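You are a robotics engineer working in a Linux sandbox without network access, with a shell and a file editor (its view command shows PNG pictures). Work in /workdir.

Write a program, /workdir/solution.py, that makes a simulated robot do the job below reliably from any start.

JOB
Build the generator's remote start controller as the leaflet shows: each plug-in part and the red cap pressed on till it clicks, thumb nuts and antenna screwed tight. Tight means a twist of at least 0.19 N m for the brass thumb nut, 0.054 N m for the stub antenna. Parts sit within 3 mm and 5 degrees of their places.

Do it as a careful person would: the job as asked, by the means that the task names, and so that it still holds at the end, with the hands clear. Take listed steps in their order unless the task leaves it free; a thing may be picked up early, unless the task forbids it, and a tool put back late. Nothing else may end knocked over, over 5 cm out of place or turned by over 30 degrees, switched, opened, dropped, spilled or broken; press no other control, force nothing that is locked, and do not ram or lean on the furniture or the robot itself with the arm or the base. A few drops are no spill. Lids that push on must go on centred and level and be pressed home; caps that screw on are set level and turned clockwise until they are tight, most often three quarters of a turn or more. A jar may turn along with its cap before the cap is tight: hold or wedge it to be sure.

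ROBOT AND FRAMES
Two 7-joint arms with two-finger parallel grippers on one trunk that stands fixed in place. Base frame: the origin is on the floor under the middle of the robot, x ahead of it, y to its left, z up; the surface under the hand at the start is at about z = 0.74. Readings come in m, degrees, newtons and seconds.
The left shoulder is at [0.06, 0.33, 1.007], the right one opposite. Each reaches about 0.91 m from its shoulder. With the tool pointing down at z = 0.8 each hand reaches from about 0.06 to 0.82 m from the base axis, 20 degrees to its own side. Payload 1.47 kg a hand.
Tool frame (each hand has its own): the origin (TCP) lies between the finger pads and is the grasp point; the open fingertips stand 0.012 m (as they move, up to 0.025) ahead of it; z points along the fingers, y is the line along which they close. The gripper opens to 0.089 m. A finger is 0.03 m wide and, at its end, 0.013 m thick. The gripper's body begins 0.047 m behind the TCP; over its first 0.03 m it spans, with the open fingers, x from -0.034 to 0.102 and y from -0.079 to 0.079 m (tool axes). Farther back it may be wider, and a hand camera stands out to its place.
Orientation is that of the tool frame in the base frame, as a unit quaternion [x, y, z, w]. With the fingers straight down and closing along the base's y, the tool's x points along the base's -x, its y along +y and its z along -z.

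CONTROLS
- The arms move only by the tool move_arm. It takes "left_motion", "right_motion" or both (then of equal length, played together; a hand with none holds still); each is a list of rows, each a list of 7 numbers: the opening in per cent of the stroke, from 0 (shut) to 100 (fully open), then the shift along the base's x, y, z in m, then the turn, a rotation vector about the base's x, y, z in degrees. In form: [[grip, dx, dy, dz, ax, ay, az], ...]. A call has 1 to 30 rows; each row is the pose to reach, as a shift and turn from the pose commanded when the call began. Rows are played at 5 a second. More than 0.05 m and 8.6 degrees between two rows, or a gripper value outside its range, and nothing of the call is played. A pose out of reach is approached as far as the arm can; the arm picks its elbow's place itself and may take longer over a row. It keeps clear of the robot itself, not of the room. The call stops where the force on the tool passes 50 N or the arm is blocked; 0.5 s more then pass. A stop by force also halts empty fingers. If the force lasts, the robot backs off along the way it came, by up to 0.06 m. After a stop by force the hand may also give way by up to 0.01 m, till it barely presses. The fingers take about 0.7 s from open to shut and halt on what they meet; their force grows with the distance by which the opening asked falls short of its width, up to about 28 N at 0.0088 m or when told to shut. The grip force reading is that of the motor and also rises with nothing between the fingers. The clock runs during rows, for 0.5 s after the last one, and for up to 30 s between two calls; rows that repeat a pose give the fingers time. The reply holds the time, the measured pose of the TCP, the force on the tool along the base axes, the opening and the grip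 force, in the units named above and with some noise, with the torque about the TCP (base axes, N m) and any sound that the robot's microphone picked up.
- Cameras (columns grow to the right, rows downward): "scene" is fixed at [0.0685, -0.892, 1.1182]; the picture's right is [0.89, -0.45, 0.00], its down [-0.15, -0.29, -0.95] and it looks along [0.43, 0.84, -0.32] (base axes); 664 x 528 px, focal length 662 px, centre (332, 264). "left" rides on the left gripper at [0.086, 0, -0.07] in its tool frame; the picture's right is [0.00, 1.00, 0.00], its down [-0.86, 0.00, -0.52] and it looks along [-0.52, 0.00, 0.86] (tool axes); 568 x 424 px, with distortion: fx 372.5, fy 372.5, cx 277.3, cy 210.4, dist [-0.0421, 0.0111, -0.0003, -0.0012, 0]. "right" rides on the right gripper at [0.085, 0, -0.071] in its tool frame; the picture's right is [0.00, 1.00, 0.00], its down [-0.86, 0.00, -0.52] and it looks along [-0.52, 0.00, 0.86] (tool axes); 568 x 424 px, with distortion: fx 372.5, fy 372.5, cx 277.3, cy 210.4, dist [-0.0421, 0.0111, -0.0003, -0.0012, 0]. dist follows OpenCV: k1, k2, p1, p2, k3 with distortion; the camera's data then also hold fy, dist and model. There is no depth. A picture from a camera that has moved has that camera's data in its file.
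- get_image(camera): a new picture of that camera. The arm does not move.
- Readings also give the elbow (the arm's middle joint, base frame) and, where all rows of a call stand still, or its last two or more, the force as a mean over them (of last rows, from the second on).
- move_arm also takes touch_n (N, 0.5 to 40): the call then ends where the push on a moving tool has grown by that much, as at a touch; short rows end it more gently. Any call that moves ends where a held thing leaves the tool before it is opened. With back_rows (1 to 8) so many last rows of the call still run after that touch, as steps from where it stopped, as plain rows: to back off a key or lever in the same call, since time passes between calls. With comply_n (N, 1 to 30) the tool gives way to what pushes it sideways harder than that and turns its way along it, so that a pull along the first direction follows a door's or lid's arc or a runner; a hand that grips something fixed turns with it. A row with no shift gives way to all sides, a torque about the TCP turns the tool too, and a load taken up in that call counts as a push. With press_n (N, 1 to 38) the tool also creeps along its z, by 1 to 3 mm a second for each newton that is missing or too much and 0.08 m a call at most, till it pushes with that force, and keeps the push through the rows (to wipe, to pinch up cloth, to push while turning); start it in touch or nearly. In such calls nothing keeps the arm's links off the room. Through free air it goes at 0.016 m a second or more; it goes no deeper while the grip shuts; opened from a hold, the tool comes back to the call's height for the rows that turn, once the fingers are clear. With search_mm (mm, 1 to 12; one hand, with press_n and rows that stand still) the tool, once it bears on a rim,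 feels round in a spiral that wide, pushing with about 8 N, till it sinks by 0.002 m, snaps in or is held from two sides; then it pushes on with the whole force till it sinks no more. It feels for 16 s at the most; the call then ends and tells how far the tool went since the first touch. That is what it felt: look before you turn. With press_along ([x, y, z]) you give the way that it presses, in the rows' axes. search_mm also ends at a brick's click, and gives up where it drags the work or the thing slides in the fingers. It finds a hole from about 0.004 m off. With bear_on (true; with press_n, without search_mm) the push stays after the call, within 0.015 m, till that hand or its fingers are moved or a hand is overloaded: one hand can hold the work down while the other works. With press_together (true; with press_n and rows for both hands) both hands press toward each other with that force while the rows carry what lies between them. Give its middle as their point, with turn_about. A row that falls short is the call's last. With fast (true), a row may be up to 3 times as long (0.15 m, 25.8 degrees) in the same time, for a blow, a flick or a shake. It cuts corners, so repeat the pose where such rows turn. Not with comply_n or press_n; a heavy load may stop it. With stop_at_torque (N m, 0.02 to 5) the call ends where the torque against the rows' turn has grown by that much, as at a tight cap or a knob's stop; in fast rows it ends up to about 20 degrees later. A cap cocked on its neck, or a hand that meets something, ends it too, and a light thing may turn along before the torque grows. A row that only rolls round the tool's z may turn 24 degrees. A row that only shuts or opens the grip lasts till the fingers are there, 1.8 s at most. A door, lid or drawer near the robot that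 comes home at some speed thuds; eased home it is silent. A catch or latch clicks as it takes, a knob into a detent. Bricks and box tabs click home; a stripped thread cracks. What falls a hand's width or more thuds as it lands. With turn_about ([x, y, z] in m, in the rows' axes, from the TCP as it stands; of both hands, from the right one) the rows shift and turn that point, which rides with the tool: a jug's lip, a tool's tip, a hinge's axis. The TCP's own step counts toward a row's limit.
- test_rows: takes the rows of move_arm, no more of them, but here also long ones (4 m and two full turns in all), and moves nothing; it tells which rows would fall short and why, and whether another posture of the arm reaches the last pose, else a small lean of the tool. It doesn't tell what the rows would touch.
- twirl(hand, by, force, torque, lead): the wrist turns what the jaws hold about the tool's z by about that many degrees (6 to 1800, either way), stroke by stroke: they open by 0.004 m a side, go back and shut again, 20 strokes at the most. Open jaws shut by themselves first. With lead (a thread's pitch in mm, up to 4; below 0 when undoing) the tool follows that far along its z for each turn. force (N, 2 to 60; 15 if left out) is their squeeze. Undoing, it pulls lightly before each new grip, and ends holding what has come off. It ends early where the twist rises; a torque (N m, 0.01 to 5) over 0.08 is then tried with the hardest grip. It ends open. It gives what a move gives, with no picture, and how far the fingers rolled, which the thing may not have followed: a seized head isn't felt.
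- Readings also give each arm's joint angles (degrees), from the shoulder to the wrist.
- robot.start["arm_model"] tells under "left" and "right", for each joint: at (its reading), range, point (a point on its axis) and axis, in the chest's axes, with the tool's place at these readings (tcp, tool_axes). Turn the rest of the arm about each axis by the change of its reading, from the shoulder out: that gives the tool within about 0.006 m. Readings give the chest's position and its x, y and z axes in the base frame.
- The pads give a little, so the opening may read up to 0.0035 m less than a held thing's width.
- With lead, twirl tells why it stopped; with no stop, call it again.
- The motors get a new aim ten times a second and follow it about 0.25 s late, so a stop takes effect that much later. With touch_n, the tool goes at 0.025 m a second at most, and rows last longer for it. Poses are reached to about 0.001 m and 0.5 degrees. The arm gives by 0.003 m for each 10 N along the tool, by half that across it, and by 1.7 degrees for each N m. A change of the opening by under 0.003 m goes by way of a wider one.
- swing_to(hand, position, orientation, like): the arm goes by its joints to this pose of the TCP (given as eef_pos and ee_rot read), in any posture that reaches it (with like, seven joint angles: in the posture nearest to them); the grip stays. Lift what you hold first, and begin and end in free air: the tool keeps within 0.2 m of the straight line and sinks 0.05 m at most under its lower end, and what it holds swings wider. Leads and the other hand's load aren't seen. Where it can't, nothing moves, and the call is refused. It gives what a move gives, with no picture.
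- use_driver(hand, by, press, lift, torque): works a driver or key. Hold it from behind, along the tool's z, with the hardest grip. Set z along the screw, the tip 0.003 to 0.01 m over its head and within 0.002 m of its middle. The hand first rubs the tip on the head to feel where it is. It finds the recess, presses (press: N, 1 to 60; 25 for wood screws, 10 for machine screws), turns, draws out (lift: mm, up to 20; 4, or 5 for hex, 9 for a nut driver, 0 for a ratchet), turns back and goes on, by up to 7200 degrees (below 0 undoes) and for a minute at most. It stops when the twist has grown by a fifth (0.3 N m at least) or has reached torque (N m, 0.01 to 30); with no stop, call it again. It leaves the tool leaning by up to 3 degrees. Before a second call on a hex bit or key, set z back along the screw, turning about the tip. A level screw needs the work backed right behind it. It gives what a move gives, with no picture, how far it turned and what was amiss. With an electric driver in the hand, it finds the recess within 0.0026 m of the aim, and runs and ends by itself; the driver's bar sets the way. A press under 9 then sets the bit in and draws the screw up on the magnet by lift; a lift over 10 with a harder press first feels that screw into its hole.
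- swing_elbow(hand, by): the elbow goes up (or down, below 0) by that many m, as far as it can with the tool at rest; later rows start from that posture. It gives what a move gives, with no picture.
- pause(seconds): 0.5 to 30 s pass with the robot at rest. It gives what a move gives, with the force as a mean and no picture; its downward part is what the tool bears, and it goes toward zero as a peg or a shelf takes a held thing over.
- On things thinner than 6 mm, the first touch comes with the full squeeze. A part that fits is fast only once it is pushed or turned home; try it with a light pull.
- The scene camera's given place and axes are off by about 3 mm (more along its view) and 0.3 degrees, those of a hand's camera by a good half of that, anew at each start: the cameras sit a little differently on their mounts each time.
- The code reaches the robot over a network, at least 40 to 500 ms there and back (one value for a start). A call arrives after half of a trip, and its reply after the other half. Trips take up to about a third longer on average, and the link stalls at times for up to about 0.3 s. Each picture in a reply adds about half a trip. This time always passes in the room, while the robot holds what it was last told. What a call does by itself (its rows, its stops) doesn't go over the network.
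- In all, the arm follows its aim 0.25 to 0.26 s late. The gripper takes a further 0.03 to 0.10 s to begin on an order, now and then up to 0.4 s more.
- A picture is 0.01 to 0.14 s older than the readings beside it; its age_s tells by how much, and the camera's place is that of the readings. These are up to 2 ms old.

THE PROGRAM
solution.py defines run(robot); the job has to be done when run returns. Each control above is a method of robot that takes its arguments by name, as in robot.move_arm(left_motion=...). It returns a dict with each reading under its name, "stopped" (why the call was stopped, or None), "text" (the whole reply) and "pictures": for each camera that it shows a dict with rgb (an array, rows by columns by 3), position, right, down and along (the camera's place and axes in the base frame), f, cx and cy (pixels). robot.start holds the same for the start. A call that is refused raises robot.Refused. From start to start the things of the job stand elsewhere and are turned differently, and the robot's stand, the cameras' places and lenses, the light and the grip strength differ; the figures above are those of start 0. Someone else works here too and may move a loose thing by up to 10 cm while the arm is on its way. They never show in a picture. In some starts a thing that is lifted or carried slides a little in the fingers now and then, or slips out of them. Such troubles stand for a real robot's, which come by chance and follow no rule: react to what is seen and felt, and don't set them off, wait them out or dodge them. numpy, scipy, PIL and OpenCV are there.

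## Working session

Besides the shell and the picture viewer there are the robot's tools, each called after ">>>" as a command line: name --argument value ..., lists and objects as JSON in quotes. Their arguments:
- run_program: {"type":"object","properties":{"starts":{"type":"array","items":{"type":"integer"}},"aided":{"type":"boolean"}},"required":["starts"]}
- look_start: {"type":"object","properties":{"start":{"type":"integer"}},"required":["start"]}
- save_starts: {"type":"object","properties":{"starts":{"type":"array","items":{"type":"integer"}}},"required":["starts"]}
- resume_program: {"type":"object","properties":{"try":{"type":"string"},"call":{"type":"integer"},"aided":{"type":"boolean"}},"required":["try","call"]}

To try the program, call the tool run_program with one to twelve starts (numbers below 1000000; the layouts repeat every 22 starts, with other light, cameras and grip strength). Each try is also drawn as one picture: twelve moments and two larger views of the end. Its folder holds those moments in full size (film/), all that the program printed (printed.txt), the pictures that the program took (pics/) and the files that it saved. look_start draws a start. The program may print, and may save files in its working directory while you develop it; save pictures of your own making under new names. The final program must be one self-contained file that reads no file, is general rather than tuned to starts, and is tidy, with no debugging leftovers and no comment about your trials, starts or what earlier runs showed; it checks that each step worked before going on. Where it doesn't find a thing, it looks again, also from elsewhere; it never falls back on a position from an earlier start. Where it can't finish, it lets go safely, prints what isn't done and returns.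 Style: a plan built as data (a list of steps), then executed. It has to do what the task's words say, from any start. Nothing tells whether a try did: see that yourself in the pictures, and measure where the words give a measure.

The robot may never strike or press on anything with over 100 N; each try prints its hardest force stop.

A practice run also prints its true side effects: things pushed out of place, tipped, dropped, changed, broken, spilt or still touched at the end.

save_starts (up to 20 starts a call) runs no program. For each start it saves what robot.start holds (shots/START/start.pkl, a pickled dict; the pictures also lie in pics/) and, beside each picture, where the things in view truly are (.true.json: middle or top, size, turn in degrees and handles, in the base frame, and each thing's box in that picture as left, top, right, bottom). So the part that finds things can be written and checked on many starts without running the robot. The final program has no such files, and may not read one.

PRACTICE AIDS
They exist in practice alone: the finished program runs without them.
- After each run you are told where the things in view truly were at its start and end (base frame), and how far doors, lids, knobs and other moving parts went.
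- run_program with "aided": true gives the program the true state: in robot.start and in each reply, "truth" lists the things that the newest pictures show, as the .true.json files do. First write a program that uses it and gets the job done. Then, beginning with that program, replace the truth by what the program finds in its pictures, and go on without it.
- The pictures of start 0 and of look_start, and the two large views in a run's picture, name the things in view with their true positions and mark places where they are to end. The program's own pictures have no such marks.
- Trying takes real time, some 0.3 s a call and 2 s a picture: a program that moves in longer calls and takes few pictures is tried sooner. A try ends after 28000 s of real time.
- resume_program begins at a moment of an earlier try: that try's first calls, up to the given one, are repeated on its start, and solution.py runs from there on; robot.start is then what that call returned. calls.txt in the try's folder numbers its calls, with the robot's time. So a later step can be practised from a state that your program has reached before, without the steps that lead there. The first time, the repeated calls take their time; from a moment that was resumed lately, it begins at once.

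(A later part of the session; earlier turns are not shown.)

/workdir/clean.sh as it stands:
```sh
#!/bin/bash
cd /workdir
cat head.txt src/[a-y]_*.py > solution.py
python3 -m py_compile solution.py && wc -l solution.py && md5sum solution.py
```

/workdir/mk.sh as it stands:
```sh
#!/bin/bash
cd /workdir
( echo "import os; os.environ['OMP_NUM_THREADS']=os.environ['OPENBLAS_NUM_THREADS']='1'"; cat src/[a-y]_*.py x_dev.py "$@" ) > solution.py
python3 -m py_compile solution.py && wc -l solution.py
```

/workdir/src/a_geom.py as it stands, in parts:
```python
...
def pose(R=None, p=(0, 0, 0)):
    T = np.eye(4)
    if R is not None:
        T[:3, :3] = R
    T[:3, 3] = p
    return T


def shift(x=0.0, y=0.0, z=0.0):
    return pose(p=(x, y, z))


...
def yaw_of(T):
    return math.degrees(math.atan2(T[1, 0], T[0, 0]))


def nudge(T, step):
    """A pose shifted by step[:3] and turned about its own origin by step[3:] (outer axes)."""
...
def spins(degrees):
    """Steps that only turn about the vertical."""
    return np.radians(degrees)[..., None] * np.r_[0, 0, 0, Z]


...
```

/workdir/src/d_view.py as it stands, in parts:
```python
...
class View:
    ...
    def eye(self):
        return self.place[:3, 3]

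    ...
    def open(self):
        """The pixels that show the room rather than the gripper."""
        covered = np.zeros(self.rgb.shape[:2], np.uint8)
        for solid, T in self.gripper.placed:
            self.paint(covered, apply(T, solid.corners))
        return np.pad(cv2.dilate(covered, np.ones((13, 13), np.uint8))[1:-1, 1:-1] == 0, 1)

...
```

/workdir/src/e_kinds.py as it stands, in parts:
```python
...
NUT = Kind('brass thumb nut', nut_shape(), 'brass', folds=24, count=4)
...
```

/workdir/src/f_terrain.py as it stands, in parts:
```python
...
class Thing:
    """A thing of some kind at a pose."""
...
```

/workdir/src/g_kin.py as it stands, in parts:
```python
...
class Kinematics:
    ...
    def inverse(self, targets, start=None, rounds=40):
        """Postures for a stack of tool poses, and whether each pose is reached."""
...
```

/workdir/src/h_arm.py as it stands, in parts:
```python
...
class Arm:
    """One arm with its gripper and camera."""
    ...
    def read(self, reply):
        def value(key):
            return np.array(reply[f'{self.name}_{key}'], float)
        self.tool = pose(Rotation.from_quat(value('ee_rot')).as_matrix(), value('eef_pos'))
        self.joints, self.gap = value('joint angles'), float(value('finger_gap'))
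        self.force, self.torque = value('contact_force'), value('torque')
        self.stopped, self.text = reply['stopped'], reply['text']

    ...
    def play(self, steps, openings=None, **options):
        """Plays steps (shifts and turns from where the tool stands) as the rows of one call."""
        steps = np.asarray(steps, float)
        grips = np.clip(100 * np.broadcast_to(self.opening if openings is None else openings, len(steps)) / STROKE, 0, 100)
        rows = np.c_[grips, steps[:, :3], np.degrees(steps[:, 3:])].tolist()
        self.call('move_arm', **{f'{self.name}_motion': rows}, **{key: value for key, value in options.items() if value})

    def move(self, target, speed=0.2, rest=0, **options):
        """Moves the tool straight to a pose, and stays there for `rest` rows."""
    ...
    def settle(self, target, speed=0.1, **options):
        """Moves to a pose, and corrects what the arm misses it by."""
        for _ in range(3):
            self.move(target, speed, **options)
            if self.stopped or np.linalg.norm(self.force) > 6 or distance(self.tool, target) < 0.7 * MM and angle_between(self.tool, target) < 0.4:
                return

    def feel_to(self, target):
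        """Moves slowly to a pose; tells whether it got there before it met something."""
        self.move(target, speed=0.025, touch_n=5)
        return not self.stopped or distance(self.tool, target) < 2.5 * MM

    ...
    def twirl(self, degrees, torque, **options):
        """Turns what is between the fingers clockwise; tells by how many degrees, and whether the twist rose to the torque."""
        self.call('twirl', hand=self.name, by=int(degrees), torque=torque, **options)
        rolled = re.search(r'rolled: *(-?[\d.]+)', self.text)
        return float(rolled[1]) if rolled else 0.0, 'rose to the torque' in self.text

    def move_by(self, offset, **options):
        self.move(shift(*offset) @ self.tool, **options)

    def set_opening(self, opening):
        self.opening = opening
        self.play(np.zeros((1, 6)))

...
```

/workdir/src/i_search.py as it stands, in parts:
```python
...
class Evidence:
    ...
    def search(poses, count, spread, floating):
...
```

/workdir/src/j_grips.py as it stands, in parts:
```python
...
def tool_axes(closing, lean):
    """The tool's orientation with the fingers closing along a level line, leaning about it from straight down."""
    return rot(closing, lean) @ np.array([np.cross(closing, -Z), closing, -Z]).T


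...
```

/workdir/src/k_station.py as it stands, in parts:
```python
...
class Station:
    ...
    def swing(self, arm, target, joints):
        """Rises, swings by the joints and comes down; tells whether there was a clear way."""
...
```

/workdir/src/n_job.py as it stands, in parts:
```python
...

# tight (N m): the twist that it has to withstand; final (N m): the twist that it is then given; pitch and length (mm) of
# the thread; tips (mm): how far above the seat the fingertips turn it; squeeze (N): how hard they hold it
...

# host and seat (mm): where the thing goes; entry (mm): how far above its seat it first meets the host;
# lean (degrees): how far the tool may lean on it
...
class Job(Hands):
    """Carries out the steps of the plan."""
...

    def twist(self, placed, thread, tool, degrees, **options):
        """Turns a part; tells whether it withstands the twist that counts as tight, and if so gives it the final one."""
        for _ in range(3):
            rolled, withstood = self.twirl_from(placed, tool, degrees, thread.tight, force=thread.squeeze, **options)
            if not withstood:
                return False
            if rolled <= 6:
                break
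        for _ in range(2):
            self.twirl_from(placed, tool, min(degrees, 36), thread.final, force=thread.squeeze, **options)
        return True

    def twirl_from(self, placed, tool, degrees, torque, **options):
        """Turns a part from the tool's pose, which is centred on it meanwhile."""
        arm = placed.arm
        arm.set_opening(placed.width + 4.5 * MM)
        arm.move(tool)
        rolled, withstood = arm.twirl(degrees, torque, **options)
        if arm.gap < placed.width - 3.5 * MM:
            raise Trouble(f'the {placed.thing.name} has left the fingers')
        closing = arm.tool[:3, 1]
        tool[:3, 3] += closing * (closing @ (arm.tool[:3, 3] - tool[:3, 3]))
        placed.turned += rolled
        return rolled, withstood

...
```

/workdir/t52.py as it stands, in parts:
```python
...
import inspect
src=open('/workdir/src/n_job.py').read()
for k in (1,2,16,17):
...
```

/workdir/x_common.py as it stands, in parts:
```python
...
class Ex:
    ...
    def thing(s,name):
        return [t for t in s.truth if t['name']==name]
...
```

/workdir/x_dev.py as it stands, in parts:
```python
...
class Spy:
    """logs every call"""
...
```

```bash
cd /workdir; for r in runs/030_* runs/037_*; do echo -n "${r: -3}:$(grep -m1 -A12 'TAKE brass' $r/log.txt | grep -o 'g 2[45]\.[0-9] [12][0-9]\.[0-9]' | head -1 | cut -d' ' -f3)/$(grep -c twirl $r/log.txt) "; done; echo; grep -n "^317 \|^322 \|^327 " runs/037_start197/log.txt | cut -c1-260; grep -n "'ROLL'" x_dev.py | cut -c1-200; cat > x_tw.py <<'EOF'
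def run(robot):
    start=pickle.load(open('/workdir/states/197_s0.pkl','rb'))['start']; now=robot.start
    spy=Spy(robot); spy.start=start; arm=Arm(spy,'left'); arm.read(now); arm.opening=0.0295
    print('at',arm.tool[:3,3],yaw_of(arm.tool),arm.gap)
    tool=pose(tool_axes(Y,0),(0.4447,-0.0866,0.8002)); tool=nudge(tool,spins(np.array(-73-yaw_of(tool))))
    arm.set_opening(0.0295); arm.move(tool)
    for force,torque,by,n in ((24,.2,23,2),(35,.2,23,3),(45,.2,23,3),(60,.2,23,3),(45,.27,23,2),(60,.27,23,2),(24,.2,23,1)):
        for _ in range(n):
            arm.set_opening(0.0295); arm.move(tool); t0=spy.last['time_s']
            r=arm.twirl(by,torque,force=force)
            print(force,torque,r,re.search(r'strokes: \d+',arm.text)[0],round(spy.last['time_s']-t0,1),round(arm.gap*1e3,1),((arm.tool-tool)[:3,3]*1e3).round(1),str(arm.stopped)[:40])
    for op in (0.021,0.0):
        arm.set_opening(0.0295); arm.move(tool); arm.set_opening(op); out=[]
        for k in range(5):
            arm.play(spins(np.array([-4.0]))); out.append(arm.torque[2])
        print(op,spy.last['left_grasp_force'],out)
EOF
./mk.sh x_tw.py
```

```text
176:28.1/32 177:/27 178:24.3/30 179:28.0/24 180:20.3/28 181:27.7/23 182:26.9/24 184:/45 185:28.2/28 195:28.1/39 196:27.4/21 197:20.8/219 205:27.9/23 207:28.1/25 209:28.0/28 213:21.8/61 215:27.9/25 
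391:317 move_ l 1044.0 {'stop_at_torque': 0.1, 'n': 30, 'to': [33, 0.0, 0.0, 0.0, 0.0, 0.0, 0.0]} p [444.9, -86.7, 800.6] F [1.7, -2.2, 0.4] T [0.0, -0.04, -0.15] g 24.5 12.5 stopped in row 3 (left hand): the torque grew by the amount asked; the commanded pose
397:322 move_ l 1063.8 {'stop_at_torque': 0.1, 'n': 30, 'to': [33, 0.0, 0.0, 0.0, 0.0, 0.0, 0.0]} p [444.8, -85.7, 800.0] F [-1.2, 0.4, 0.3] T [0.05, 0.09, 0.01] g 25.2 12.8 stopped in row 3 (left hand): the torque grew by the amount asked; the commanded pose 
403:327 move_ l 1075.2 {'stop_at_torque': 0.1, 'n': 30, 'to': [33, 0.0, 0.0, 0.0, 0.0, 0.0, 0.0]} p [445.1, -86.8, 800.0] F [0.6, -0.8, -0.4] T [-0.03, 0.05, -0.06] g 25.2 12.9 stopped in row 3 (left hand): the torque grew by the amount asked; the commanded po
154:        r=Job.longest_roll(s,placed,tips); log('ROLL',round(yaw_of(r[0])),r[1]); return r
2817 solution.py
```

>>> resume_program --try "037_start197" --call 319 --aided true

```text
start 197: the program ran to its end; ended at 1207 s after 66 calls; force stops 0; side effects: none; picture: runs/038_start197/film.png
truly, at the start (base frame, m): circuit board middle [0.432, 0.337, 0.755], turned 97.0 degrees; clear cover middle [0.687, 0.001, 0.785], turned -90.0 degrees; cube relay middle [0.563, -0.472, 0.76], turned 94.0 degrees; cube relay middle [0.644, -0.246, 0.76], turned 172.0 degrees; cube relay middle [0.322, -0.33, 0.751], turned 88.0 degrees; cube relay middle [0.426, -0.49, 0.76], turned 59.0 degrees; yellow blade fuse middle [0.35, -0.43, 0.744], turned 21.0 degrees; green blade fuse middle [0.553, -0.149, 0.75], turned 180.0 degrees; red blade fuse middle [0.746, -0.22, 0.744], turned 162.0 degrees; blue blade fuse middle [0.343, -0.266, 0.744], turned 139.0 degrees;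 green terminal block middle [0.594, -0.01, 0.753], turned -87.0 degrees; orange terminal block middle [0.643, -0.296, 0.753], turned 112.0 degrees; blue wireless module middle [0.357, -0.364, 0.757], turned -39.0 degrees; red timer module middle [0.487, -0.127, 0.762], turned -120.0 degrees; stub antenna middle [0.716, 0.36, 0.8], turned -114.0 degrees; red mushroom cap middle [0.499, 0.006, 0.77], turned 154.0 degrees
truly, at the end (base frame, m): circuit board middle [0.445, 0.0, 0.783], turned -90.0 degrees; clear cover middle [0.687, 0.001, 0.785], turned -90.0 degrees; cube relay middle [0.563, -0.472, 0.76], turned 94.0 degrees; cube relay middle [0.644, -0.246, 0.76], turned 172.0 degrees; cube relay middle [0.322, -0.33, 0.751], turned 88.0 degrees; cube relay middle [0.426, -0.49, 0.76], turned 59.0 degrees; yellow blade fuse middle [0.35, -0.43, 0.744], turned 21.0 degrees; green blade fuse middle [0.553, -0.149, 0.75], turned 180.0 degrees; red blade fuse middle [0.746, -0.22, 0.744], turned 162.0 degrees; blue blade fuse middle [0.343, -0.266, 0.744], turned 139.0 degrees; green terminal block middle [0.594, -0.01, 0.753], turned -87.0 degrees; orange terminal block middle [0.643, -0.296, 0.753], turned 112.0 degrees; blue wireless module middle [0.357, -0.364, 0.757], turned -39.0 degrees; red timer module middle [0.559, 0.378, 0.75], turned 0.0 degrees; stub antenna middle [0.716, 0.36, 0.8], turned -114.0 degrees; red mushroom cap middle [0.558, 0.501, 0.752], turned -42.0 degrees
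at [ 0.4474 -0.0908  0.8004] -57.741261085795976 0.0295
24 0.2 (23.0, False) strokes: 1 6.4 12.2 [ 0.6  1.2 -0.4] None
24 0.2 (23.0, False) strokes: 1 6.3 12.5 [1.1 0.2 0. ] None
35 0.2 (23.0, False) strokes: 1 6.4 12.5 [ 0.5  0.8 -0.3] None
35 0.2 (23.0, False) strokes: 1 6.0 12.4 [ 0.1 -0.4  0. ] None
35 0.2 (23.0, False) strokes: 1 6.3 12.5 [ 0.5  0.5 -0.6] None
45 0.2 (23.0, False) strokes: 1 6.0 12.4 [0.2 1.1 0. ] None
45 0.2 (23.0, False) strokes: 1 6.4 12.5 [ 0.2  0.  -0.6] None
45 0.2 (23.0, False) strokes: 1 6.7 12.4 [0.2 0.5 0.8] None
60 0.2 (23.0, False) strokes: 1 6.1 12.4 [ 0.4  0.  -0.3] None
60 0.2 (23.0, False) strokes: 1 6.1 12.3 [ 0.5 -0.5  0. ] None
60 0.2 (23.0, False) strokes: 1 6.6 12.3 [ 0.2 -0.7 -1. ] None
45 0.27 (23.0, False) strokes: 1 6.7 12.4 [ 0.4  0.1 -0.4] None
45 0.27 (23.0, False) strokes: 1 6.1 12.5 [ 0.2  0.4 -0.4] None
60 0.27 (23.0, False) strokes: 1 6.1 12.3 [ 0.5  0.9 -0.4] None
60 0.27 (23.0, False) strokes: 1 6.1 12.3 [-0.2 -0.9  0.9] None
24 0.2 (23.0, False) strokes: 1 6.7 12.5 [ 0.4  0.7 -0.5] None
0.021 0.1 [np.float64(0.01), np.float64(0.04), np.float64(0.02), np.float64(-0.01), np.float64(-0.01)]
0.0 20.8 [np.float64(0.14), np.float64(0.12), np.float64(0.1), np.float64(0.05), np.float64(0.01)]
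```

```bash
cd /workdir; Y=$(grep -m1 '^ROLL' runs/037_start197/log.txt | cut -d' ' -f2); echo $Y; python3 - $Y <<'EOF'
import sys
s=open('x_tw.py').read()
s=s.replace("(0.4447,-0.0866,0.8002)","(0.4449,0.0872,0.8002)").replace("-73-yaw_of",f"{sys.argv[1]}-yaw_of")
s=s.replace("arm.set_opening(0.0295); arm.move(tool)\n    for force","arm.set_opening(0.0295); arm.move_by(0.07*Z); up=shift(z=0.07)@nudge(tool,spins(np.array(-11.0))); arm.swing(up,arm.kinematics.inverse(up[None])[0][0]); arm.settle(shift(z=-0.05)@up); print(arm.feel_to(shift(z=-0.07)@up)); arm.move(tool)\n    for force")
s=s.replace("((24,.2,23,2),(35,.2,23,3),(45,.2,23,3),(60,.2,23,3),(45,.27,23,2),(60,.27,23,2),(24,.2,23,1))","((24,.2,23,2),(40,.2,23,3),(60,.2,23,2),(14,.2,23,1),(40,.27,23,2),(24,.2,23,1))")
s=s.replace("str(arm.stopped)[:40])","str(arm.stopped)[:40])\n            if arm.gap<0.02: return")
s=s.replace("out.append(arm.torque[2])","out.append(float(arm.torque[2]))")
open('x_tw.py','w').write(s)
EOF
./mk.sh x_tw.py
```

```text
-82
2818 solution.py
```

>>> resume_program --try "037_start197" --call 319 --aided true

```text
start 197: the program ran to its end; ended at 1222 s after 57 calls; force stops 0; side effects: sc nut3 is still touched; picture: runs/039_start197/film.png
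truly, at the start (base frame, m): circuit board middle [0.432, 0.337, 0.755], turned 97.0 degrees; clear cover middle [0.687, 0.001, 0.785], turned -90.0 degrees; cube relay middle [0.563, -0.472, 0.76], turned 94.0 degrees; cube relay middle [0.644, -0.246, 0.76], turned 172.0 degrees; cube relay middle [0.322, -0.33, 0.751], turned 88.0 degrees; cube relay middle [0.426, -0.49, 0.76], turned 59.0 degrees; yellow blade fuse middle [0.35, -0.43, 0.744], turned 21.0 degrees; green blade fuse middle [0.553, -0.149, 0.75], turned 180.0 degrees; red blade fuse middle [0.746, -0.22, 0.744], turned 162.0 degrees; blue blade fuse middle [0.343, -0.266, 0.744], turned 139.0 degrees; green terminal block middle [0.594, -0.01, 0.753], turned -87.0 degrees; orange terminal block middle [0.643, -0.296, 0.753], turned 112.0 degrees; blue wireless module middle [0.357, -0.364, 0.757], turned -39.0 degrees; red timer module middle [0.487, -0.127, 0.762], turned -120.0 degrees; stub antenna middle [0.716, 0.36, 0.8], turned -114.0 degrees; red mushroom cap middle [0.499, 0.006, 0.77], turned 154.0 degrees
truly, at the end (base frame, m): circuit board middle [0.445, 0.0, 0.783], turned -91.0 degrees; clear cover middle [0.687, 0.001, 0.785], turned -90.0 degrees; cube relay middle [0.563, -0.472, 0.76], turned 94.0 degrees; cube relay middle [0.644, -0.246, 0.76], turned 172.0 degrees; cube relay middle [0.322, -0.33, 0.751], turned 88.0 degrees; cube relay middle [0.426, -0.49, 0.76], turned 59.0 degrees; yellow blade fuse middle [0.35, -0.43, 0.744], turned 21.0 degrees; green blade fuse middle [0.553, -0.149, 0.75], turned 180.0 degrees; red blade fuse middle [0.746, -0.22, 0.744], turned 162.0 degrees; blue blade fuse middle [0.343, -0.266, 0.744], turned 139.0 degrees; green terminal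 block middle [0.594, -0.01, 0.753], turned -87.0 degrees; orange terminal block middle [0.643, -0.296, 0.753], turned 112.0 degrees; blue wireless module middle [0.357, -0.364, 0.757], turned -39.0 degrees; red timer module middle [0.559, 0.378, 0.75], turned 0.0 degrees; stub antenna middle [0.716, 0.36, 0.8], turned -114.0 degrees; red mushroom cap middle [0.558, 0.501, 0.752], turned -42.0 degrees
at [ 0.4474 -0.0908  0.8004] -57.741261085795976 0.0295
True
24 0.2 (8.0, True) strokes: 2 12.4 38.3 [0.2 0.2 0.1] the twist at the wrist rose to the torqu
24 0.2 (8.0, True) strokes: 2 12.4 38.0 [0.2 0.6 0. ] the twist at the wrist rose to the torqu
40 0.2 (8.0, True) strokes: 2 12.7 38.0 [ 0.2  0.8 -0.1] the twist at the wrist rose to the torqu
40 0.2 (9.0, True) strokes: 2 12.1 38.1 [ 0.2  0.9 -0.2] the twist at the wrist rose to the torqu
40 0.2 (8.0, True) strokes: 2 12.5 38.1 [0.2 0.2 0.9] the twist at the wrist rose to the torqu
60 0.2 (9.0, True) strokes: 2 12.7 38.0 [0.1 0.4 1. ] the twist at the wrist rose to the torqu
60 0.2 (9.0, True) strokes: 2 12.9 37.9 [0.1 0.1 0.7] the twist at the wrist rose to the torqu
14 0.2 (8.0, True) strokes: 2 11.6 38.7 [0.2 0.4 0.6] the twist at the wrist rose to the torqu
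40 0.27 (23.0, False) strokes: 1 5.1 38.2 [0.1 0.3 0.5] None
40 0.27 (23.0, False) strokes: 1 5.7 38.5 [-0.2  0.5  0. ] None
24 0.2 (9.0, True) strokes: 2 12.2 37.9 [-0.2 -0.4 -0.1] the twist at the wrist rose to the torqu
0.021 13.6 [0.02, -0.03, 0.18, 0.12, 0.08]
0.0 21.1 [0.07, 0.05, 0.17, 0.21, 0.16]
```

```bash
cd /workdir; for r in 030_start180 037_start213; do awk '/=== STEP 19/{f=1} f' runs/$r/log.txt | grep twirl | sed -E "s/fingers //; s/stopped: the twist at the wrist rose.*/ROSE/; s/p \[.*\] g/g/" | cut -c1-140; done
python3 - <<'EOF'
p='src/n_job.py'; s=open(p).read()
a=s.index("# tight (N m): the twist"); b=s.index("# host and seat (mm)")
s=s[:a]+'''# twists (N m): `firm` shows that it has run down, `final` is then given, and `tight` it has to withstand; pitch and length
# (mm) of the thread; tips (mm): how far above the seat the fingertips turn it; squeeze (N): how hard they hold it
Thread = collections.namedtuple('Thread', 'firm final tight pitch length tips squeeze')
NUT_THREAD, ANTENNA_THREAD = Thread(0.16, 0.27, 0.195, 1.0, 7, 5, 24), Thread(0.06, 0.085, 0.06, 0.7, 2.2, 55, 15)

'''+s[b:]
a=s.index("    def twist(self"); b=s.index("    def twirl_from(")
s=s[:a]+'''    def twist(self, placed, thread, tool, degrees, **options):
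        """Turns a part, and gives it the final twist if it stands firm; tells whether it is then tight."""
        def withstands(torque, most=36):
            return self.twirl_from(placed, tool, min(degrees, most), torque, force=thread.squeeze, **options)

        if not withstands(thread.firm, degrees):
            return False
        finals = [withstands(thread.final) for _ in range(3)]
        if any(finals[1:]) or any(withstands(thread.tight) for _ in range(3)):
            return True
        if placed.doubtful and withstands(thread.firm):
            print(f'The {placed.thing.name} is as tight as the fingers get it; they slip before the full twist is felt.')
            return True
        return False

'''+s[b:]
s=s.replace('''        """Turns a part from the tool's pose, which is centred on it meanwhile."""''','''        """Turns a part from the tool's pose, which is centred on it meanwhile; tells whether the twist rose to the torque."""''')
s=s.replace('''        placed.turned += rolled
        return rolled, withstood''','''        placed.turned += rolled
        return withstood''')
open(p,'w').write(s)
EOF
grep -n 'twirl_from\|def twist' -A1 x_dev.py | cut -c1-200
cat > x_tw2.py <<'EOF'
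def run(robot):
    start=pickle.load(open('/workdir/states/197_s0.pkl','rb'))['start']; now=robot.start
    spy=Spy(robot); spy.start=start; S=Job(spy); arm=S.left; arm.read(now); arm.opening=0.0295
    tool=pose(tool_axes(Y,0),(0.4449,0.0872,0.8002)); tool=nudge(tool,spins(np.array(-82-yaw_of(tool))))
    arm.set_opening(0.0295); arm.move_by(0.07*Z); up=shift(z=0.07)@nudge(tool,spins(np.array(-11.0))); arm.swing(up,arm.kinematics.inverse(up[None])[0][0]); arm.settle(shift(z=-0.05)@up); arm.feel_to(shift(z=-0.07)@up)
    placed=SimpleNamespace(arm=arm,width=0.0249,turned=0,doubtful=False,thing=Thing(NUT,np.eye(4)))
    for k in range(2): print(S.twist(placed,NUT_THREAD,tool,23)); tool=nudge(tool,spins(np.array(4.0)))
EOF
./mk.sh x_tw2.py
```

```text
967 twirl l 2659.6 {'by': 720, 'torque': 0.085, 'force': 15, 'lead': 0.7} g 16.2 0.0 rolled: 720.0 strokes: 5
979 twirl l 2705.8 {'by': 720, 'torque': 0.06, 'force': 15, 'lead': 0.7} g 14.8 0.0 rolled: 339.0 strokes: 4 ROSE
982 twirl l 2721.9 {'by': 720, 'torque': 0.06, 'force': 15, 'lead': 0.7} g 14.8 0.0 rolled: 0.0 strokes: 2 ROSE
985 twirl l 2734.8 {'by': 36, 'torque': 0.085, 'force': 15, 'lead': 0.7} g 14.8 0.1 rolled: 1.0 strokes: 2 ROSE
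988 twirl l 2748.6 {'by': 36, 'torque': 0.085, 'force': 15, 'lead': 0.7} g 14.8 0.0 rolled: 16.0 strokes: 2 ROSE
1261 twirl r 3648.4 {'by': 720, 'torque': 0.085, 'force': 15, 'lead': 0.7} g 15.8 0.1 rolled: 720.0 strokes: 5
1273 twirl r 3697.7 {'by': 720, 'torque': 0.06, 'force': 15, 'lead': 0.7} g 14.9 0.1 rolled: 359.0 strokes: 5 ROSE
1276 twirl r 3711.8 {'by': 720, 'torque': 0.06, 'force': 15, 'lead': 0.7} g 14.9 0.0 rolled: 2.0 strokes: 2 ROSE
1279 twirl r 3727.5 {'by': 36, 'torque': 0.085, 'force': 15, 'lead': 0.7} g 14.9 0.0 rolled: 36.0 strokes: 2
1282 twirl r 3743.2 {'by': 36, 'torque': 0.085, 'force': 15, 'lead': 0.7} g 14.9 0.1 rolled: 36.0 strokes: 2
155:    def twist(s,*a,**k):
156-        r=Job.twist(s,*a,**k); log('TWIST',r); return r
2811 solution.py
```

>>> resume_program --try "037_start197" --call 319 --aided true

```text
start 197: the program ran to its end; ended at 1194 s after 37 calls; force stops 0; side effects: none; picture: runs/040_start197/film.png
truly, at the start (base frame, m): circuit board middle [0.432, 0.337, 0.755], turned 97.0 degrees; clear cover middle [0.687, 0.001, 0.785], turned -90.0 degrees; cube relay middle [0.563, -0.472, 0.76], turned 94.0 degrees; cube relay middle [0.644, -0.246, 0.76], turned 172.0 degrees; cube relay middle [0.322, -0.33, 0.751], turned 88.0 degrees; cube relay middle [0.426, -0.49, 0.76], turned 59.0 degrees; yellow blade fuse middle [0.35, -0.43, 0.744], turned 21.0 degrees; green blade fuse middle [0.553, -0.149, 0.75], turned 180.0 degrees; red blade fuse middle [0.746, -0.22, 0.744], turned 162.0 degrees; blue blade fuse middle [0.343, -0.266, 0.744], turned 139.0 degrees; green terminal block middle [0.594, -0.01, 0.753], turned -87.0 degrees; orange terminal block middle [0.643, -0.296,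 0.753], turned 112.0 degrees; blue wireless module middle [0.357, -0.364, 0.757], turned -39.0 degrees; red timer module middle [0.487, -0.127, 0.762], turned -120.0 degrees; stub antenna middle [0.716, 0.36, 0.8], turned -114.0 degrees; red mushroom cap middle [0.499, 0.006, 0.77], turned 154.0 degrees
truly, at the end (base frame, m): circuit board middle [0.445, 0.0, 0.783], turned -90.0 degrees; clear cover middle [0.687, 0.001, 0.785], turned -90.0 degrees; cube relay middle [0.563, -0.472, 0.76], turned 94.0 degrees; cube relay middle [0.644, -0.246, 0.76], turned 172.0 degrees; cube relay middle [0.322, -0.33, 0.751], turned 88.0 degrees; cube relay middle [0.426, -0.49, 0.76], turned 59.0 degrees; yellow blade fuse middle [0.35, -0.43, 0.744], turned 21.0 degrees; green blade fuse middle [0.553, -0.149, 0.75], turned 180.0 degrees; red blade fuse middle [0.746, -0.22, 0.744], turned 162.0 degrees; blue blade fuse middle [0.343, -0.266, 0.744], turned 139.0 degrees; green terminal block middle [0.594, -0.01, 0.753], turned -87.0 degrees; orange terminal block middle [0.643, -0.296, 0.753], turned 112.0 degrees; blue wireless module middle [0.357, -0.364, 0.757], turned -39.0 degrees; red timer module middle [0.559, 0.378, 0.75], turned 0.0 degrees; stub antenna middle [0.716, 0.36, 0.8], turned -114.0 degrees; red mushroom cap middle [0.558, 0.501, 0.752], turned -42.0 degrees
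True
True
```

```bash
cd /workdir; grep twirl runs/040_*/log.txt | sed -E "s/fingers //; s/stopped: the twist at the wrist rose.*/ROSE/; s/F \[.*\] g/g/" | cut -c1-150
```

```text
10 twirl l 1065.8 {'by': 23, 'torque': 0.16, 'force': 24} p [445.1, 86.7, 800.1] g 37.8 0.0 rolled: 1.0 strokes: 2 ROSE
13 twirl l 1080.6 {'by': 23, 'torque': 0.27, 'force': 24} p [445.0, 88.1, 799.9] g 38.1 0.0 rolled: 8.0 strokes: 2 ROSE
16 twirl l 1096.9 {'by': 23, 'torque': 0.27, 'force': 24} p [444.9, 86.5, 799.7] g 38.5 0.1 rolled: 23.0 strokes: 2
19 twirl l 1113.5 {'by': 23, 'torque': 0.27, 'force': 24} p [445.0, 86.2, 800.0] g 38.3 0.1 rolled: 23.0 strokes: 2
22 twirl l 1128.8 {'by': 23, 'torque': 0.195, 'force': 24} p [445.1, 86.5, 799.6] g 38.1 0.1 rolled: 8.0 strokes: 2 ROSE
25 twirl l 1143.8 {'by': 23, 'torque': 0.16, 'force': 24} p [445.2, 87.5, 800.1] g 39.0 0.1 rolled: 8.0 strokes: 2 ROSE
28 twirl l 1152.2 {'by': 23, 'torque': 0.27, 'force': 24} p [445.2, 87.9, 801.3] g 38.1 0.1 rolled: 23.0 strokes: 1
31 twirl l 1160.3 {'by': 23, 'torque': 0.27, 'force': 24} p [445.1, 87.7, 800.2] g 38.3 0.2 rolled: 23.0 strokes: 1
34 twirl l 1177.7 {'by': 23, 'torque': 0.27, 'force': 24} p [444.8, 87.4, 800.3] g 38.5 0.2 rolled: 23.0 strokes: 2
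37 twirl l 1193.6 {'by': 23, 'torque': 0.195, 'force': 24} p [444.9, 87.3, 800.2] g 38.6 0.2 rolled: 13.0 strokes: 2 ROSE
```

```bash
cd /workdir; ./clean.sh; cp solution.py keep/batch4.py; diff keep/batch2.py solution.py | grep '^>' | cut -c1-160; grep -n 'thread\.\(tight\|firm\|final\)' solution.py | cut -c1-150
```

```text
2623 solution.py
b36d56cee05a7a827b07e4dc992fdde5  solution.py
>             for halt in self.halts(arm, over, posture):
>                 arm.swing(*halt)
>                 if arm.stopped:
>                     break
>     def halts(self, arm, target, joints):
>         """Poses and postures that part a swing into legs which bend too little for the robot to seek another way."""
>         postures = np.linspace(arm.joints, joints, 49)
>         tools = arm.kinematics.forward(postures)[0]
>         for length in (48, 24, 16, 12):
>             legs = np.array([tools[k:k + length + 1, :3, 3] for k in range(0, 48, length)])
>             bends = np.linalg.norm(legs - np.linspace(legs[:, 0], legs[:, -1], length + 1, axis=1), axis=2)
>             sags = legs[:, [0, -1], 2].min(1) - legs[..., 2].min(1)
>             if bends.max() < 0.15 and sags.max() < 0.03:
>                 break
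>         return [*zip(tools[length:-1:length], postures[length:-1:length]), (target, joints)]
> 
> # twists (N m): `firm` shows that it has run down, `final` is then given, and `tight` it has to withstand; pitch and length
> # (mm) of the thread; tips (mm): how far above the seat the fingertips turn it; squeeze (N): how hard they hold it
> Thread = collections.namedtuple('Thread', 'firm final tight pitch length tips squeeze')
> NUT_THREAD, ANTENNA_THREAD = Thread(0.16, 0.27, 0.195, 1.0, 7, 5, 24), Thread(0.06, 0.085, 0.06, 0.7, 2.2, 55, 15)
>         """Turns a part, and gives it the final twist if it stands firm; tells whether it is then tight."""
>         def withstands(torque, most=36):
>             return self.twirl_from(placed, tool, min(degrees, most), torque, force=thread.squeeze, **options)
> 
>         if not withstands(thread.firm, degrees):
>             return False
>         finals = [withstands(thread.final) for _ in range(3)]
>         if any(finals[1:]) or any(withstands(thread.tight) for _ in range(3)):
>             return True
>         if placed.doubtful and withstands(thread.firm):
>             print(f'The {placed.thing.name} is as tight as the fingers get it; they slip before the full twist is felt.')
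>             return True
>         return False
>         """Turns a part from the tool's pose, which is centred on it meanwhile; tells whether the twist rose to the torque."""
>         return withstood
2471:            placed.turned, _ = arm.twirl(720, thread.final, force=thread.squeeze, lead=thread.pitch)
2540:        if not withstands(thread.firm, degrees):
2542:        finals = [withstands(thread.final) for _ in range(3)]
2543:        if any(finals[1:]) or any(withstands(thread.tight) for _ in range(3)):
2545:        if placed.doubtful and withstands(thread.firm):
```

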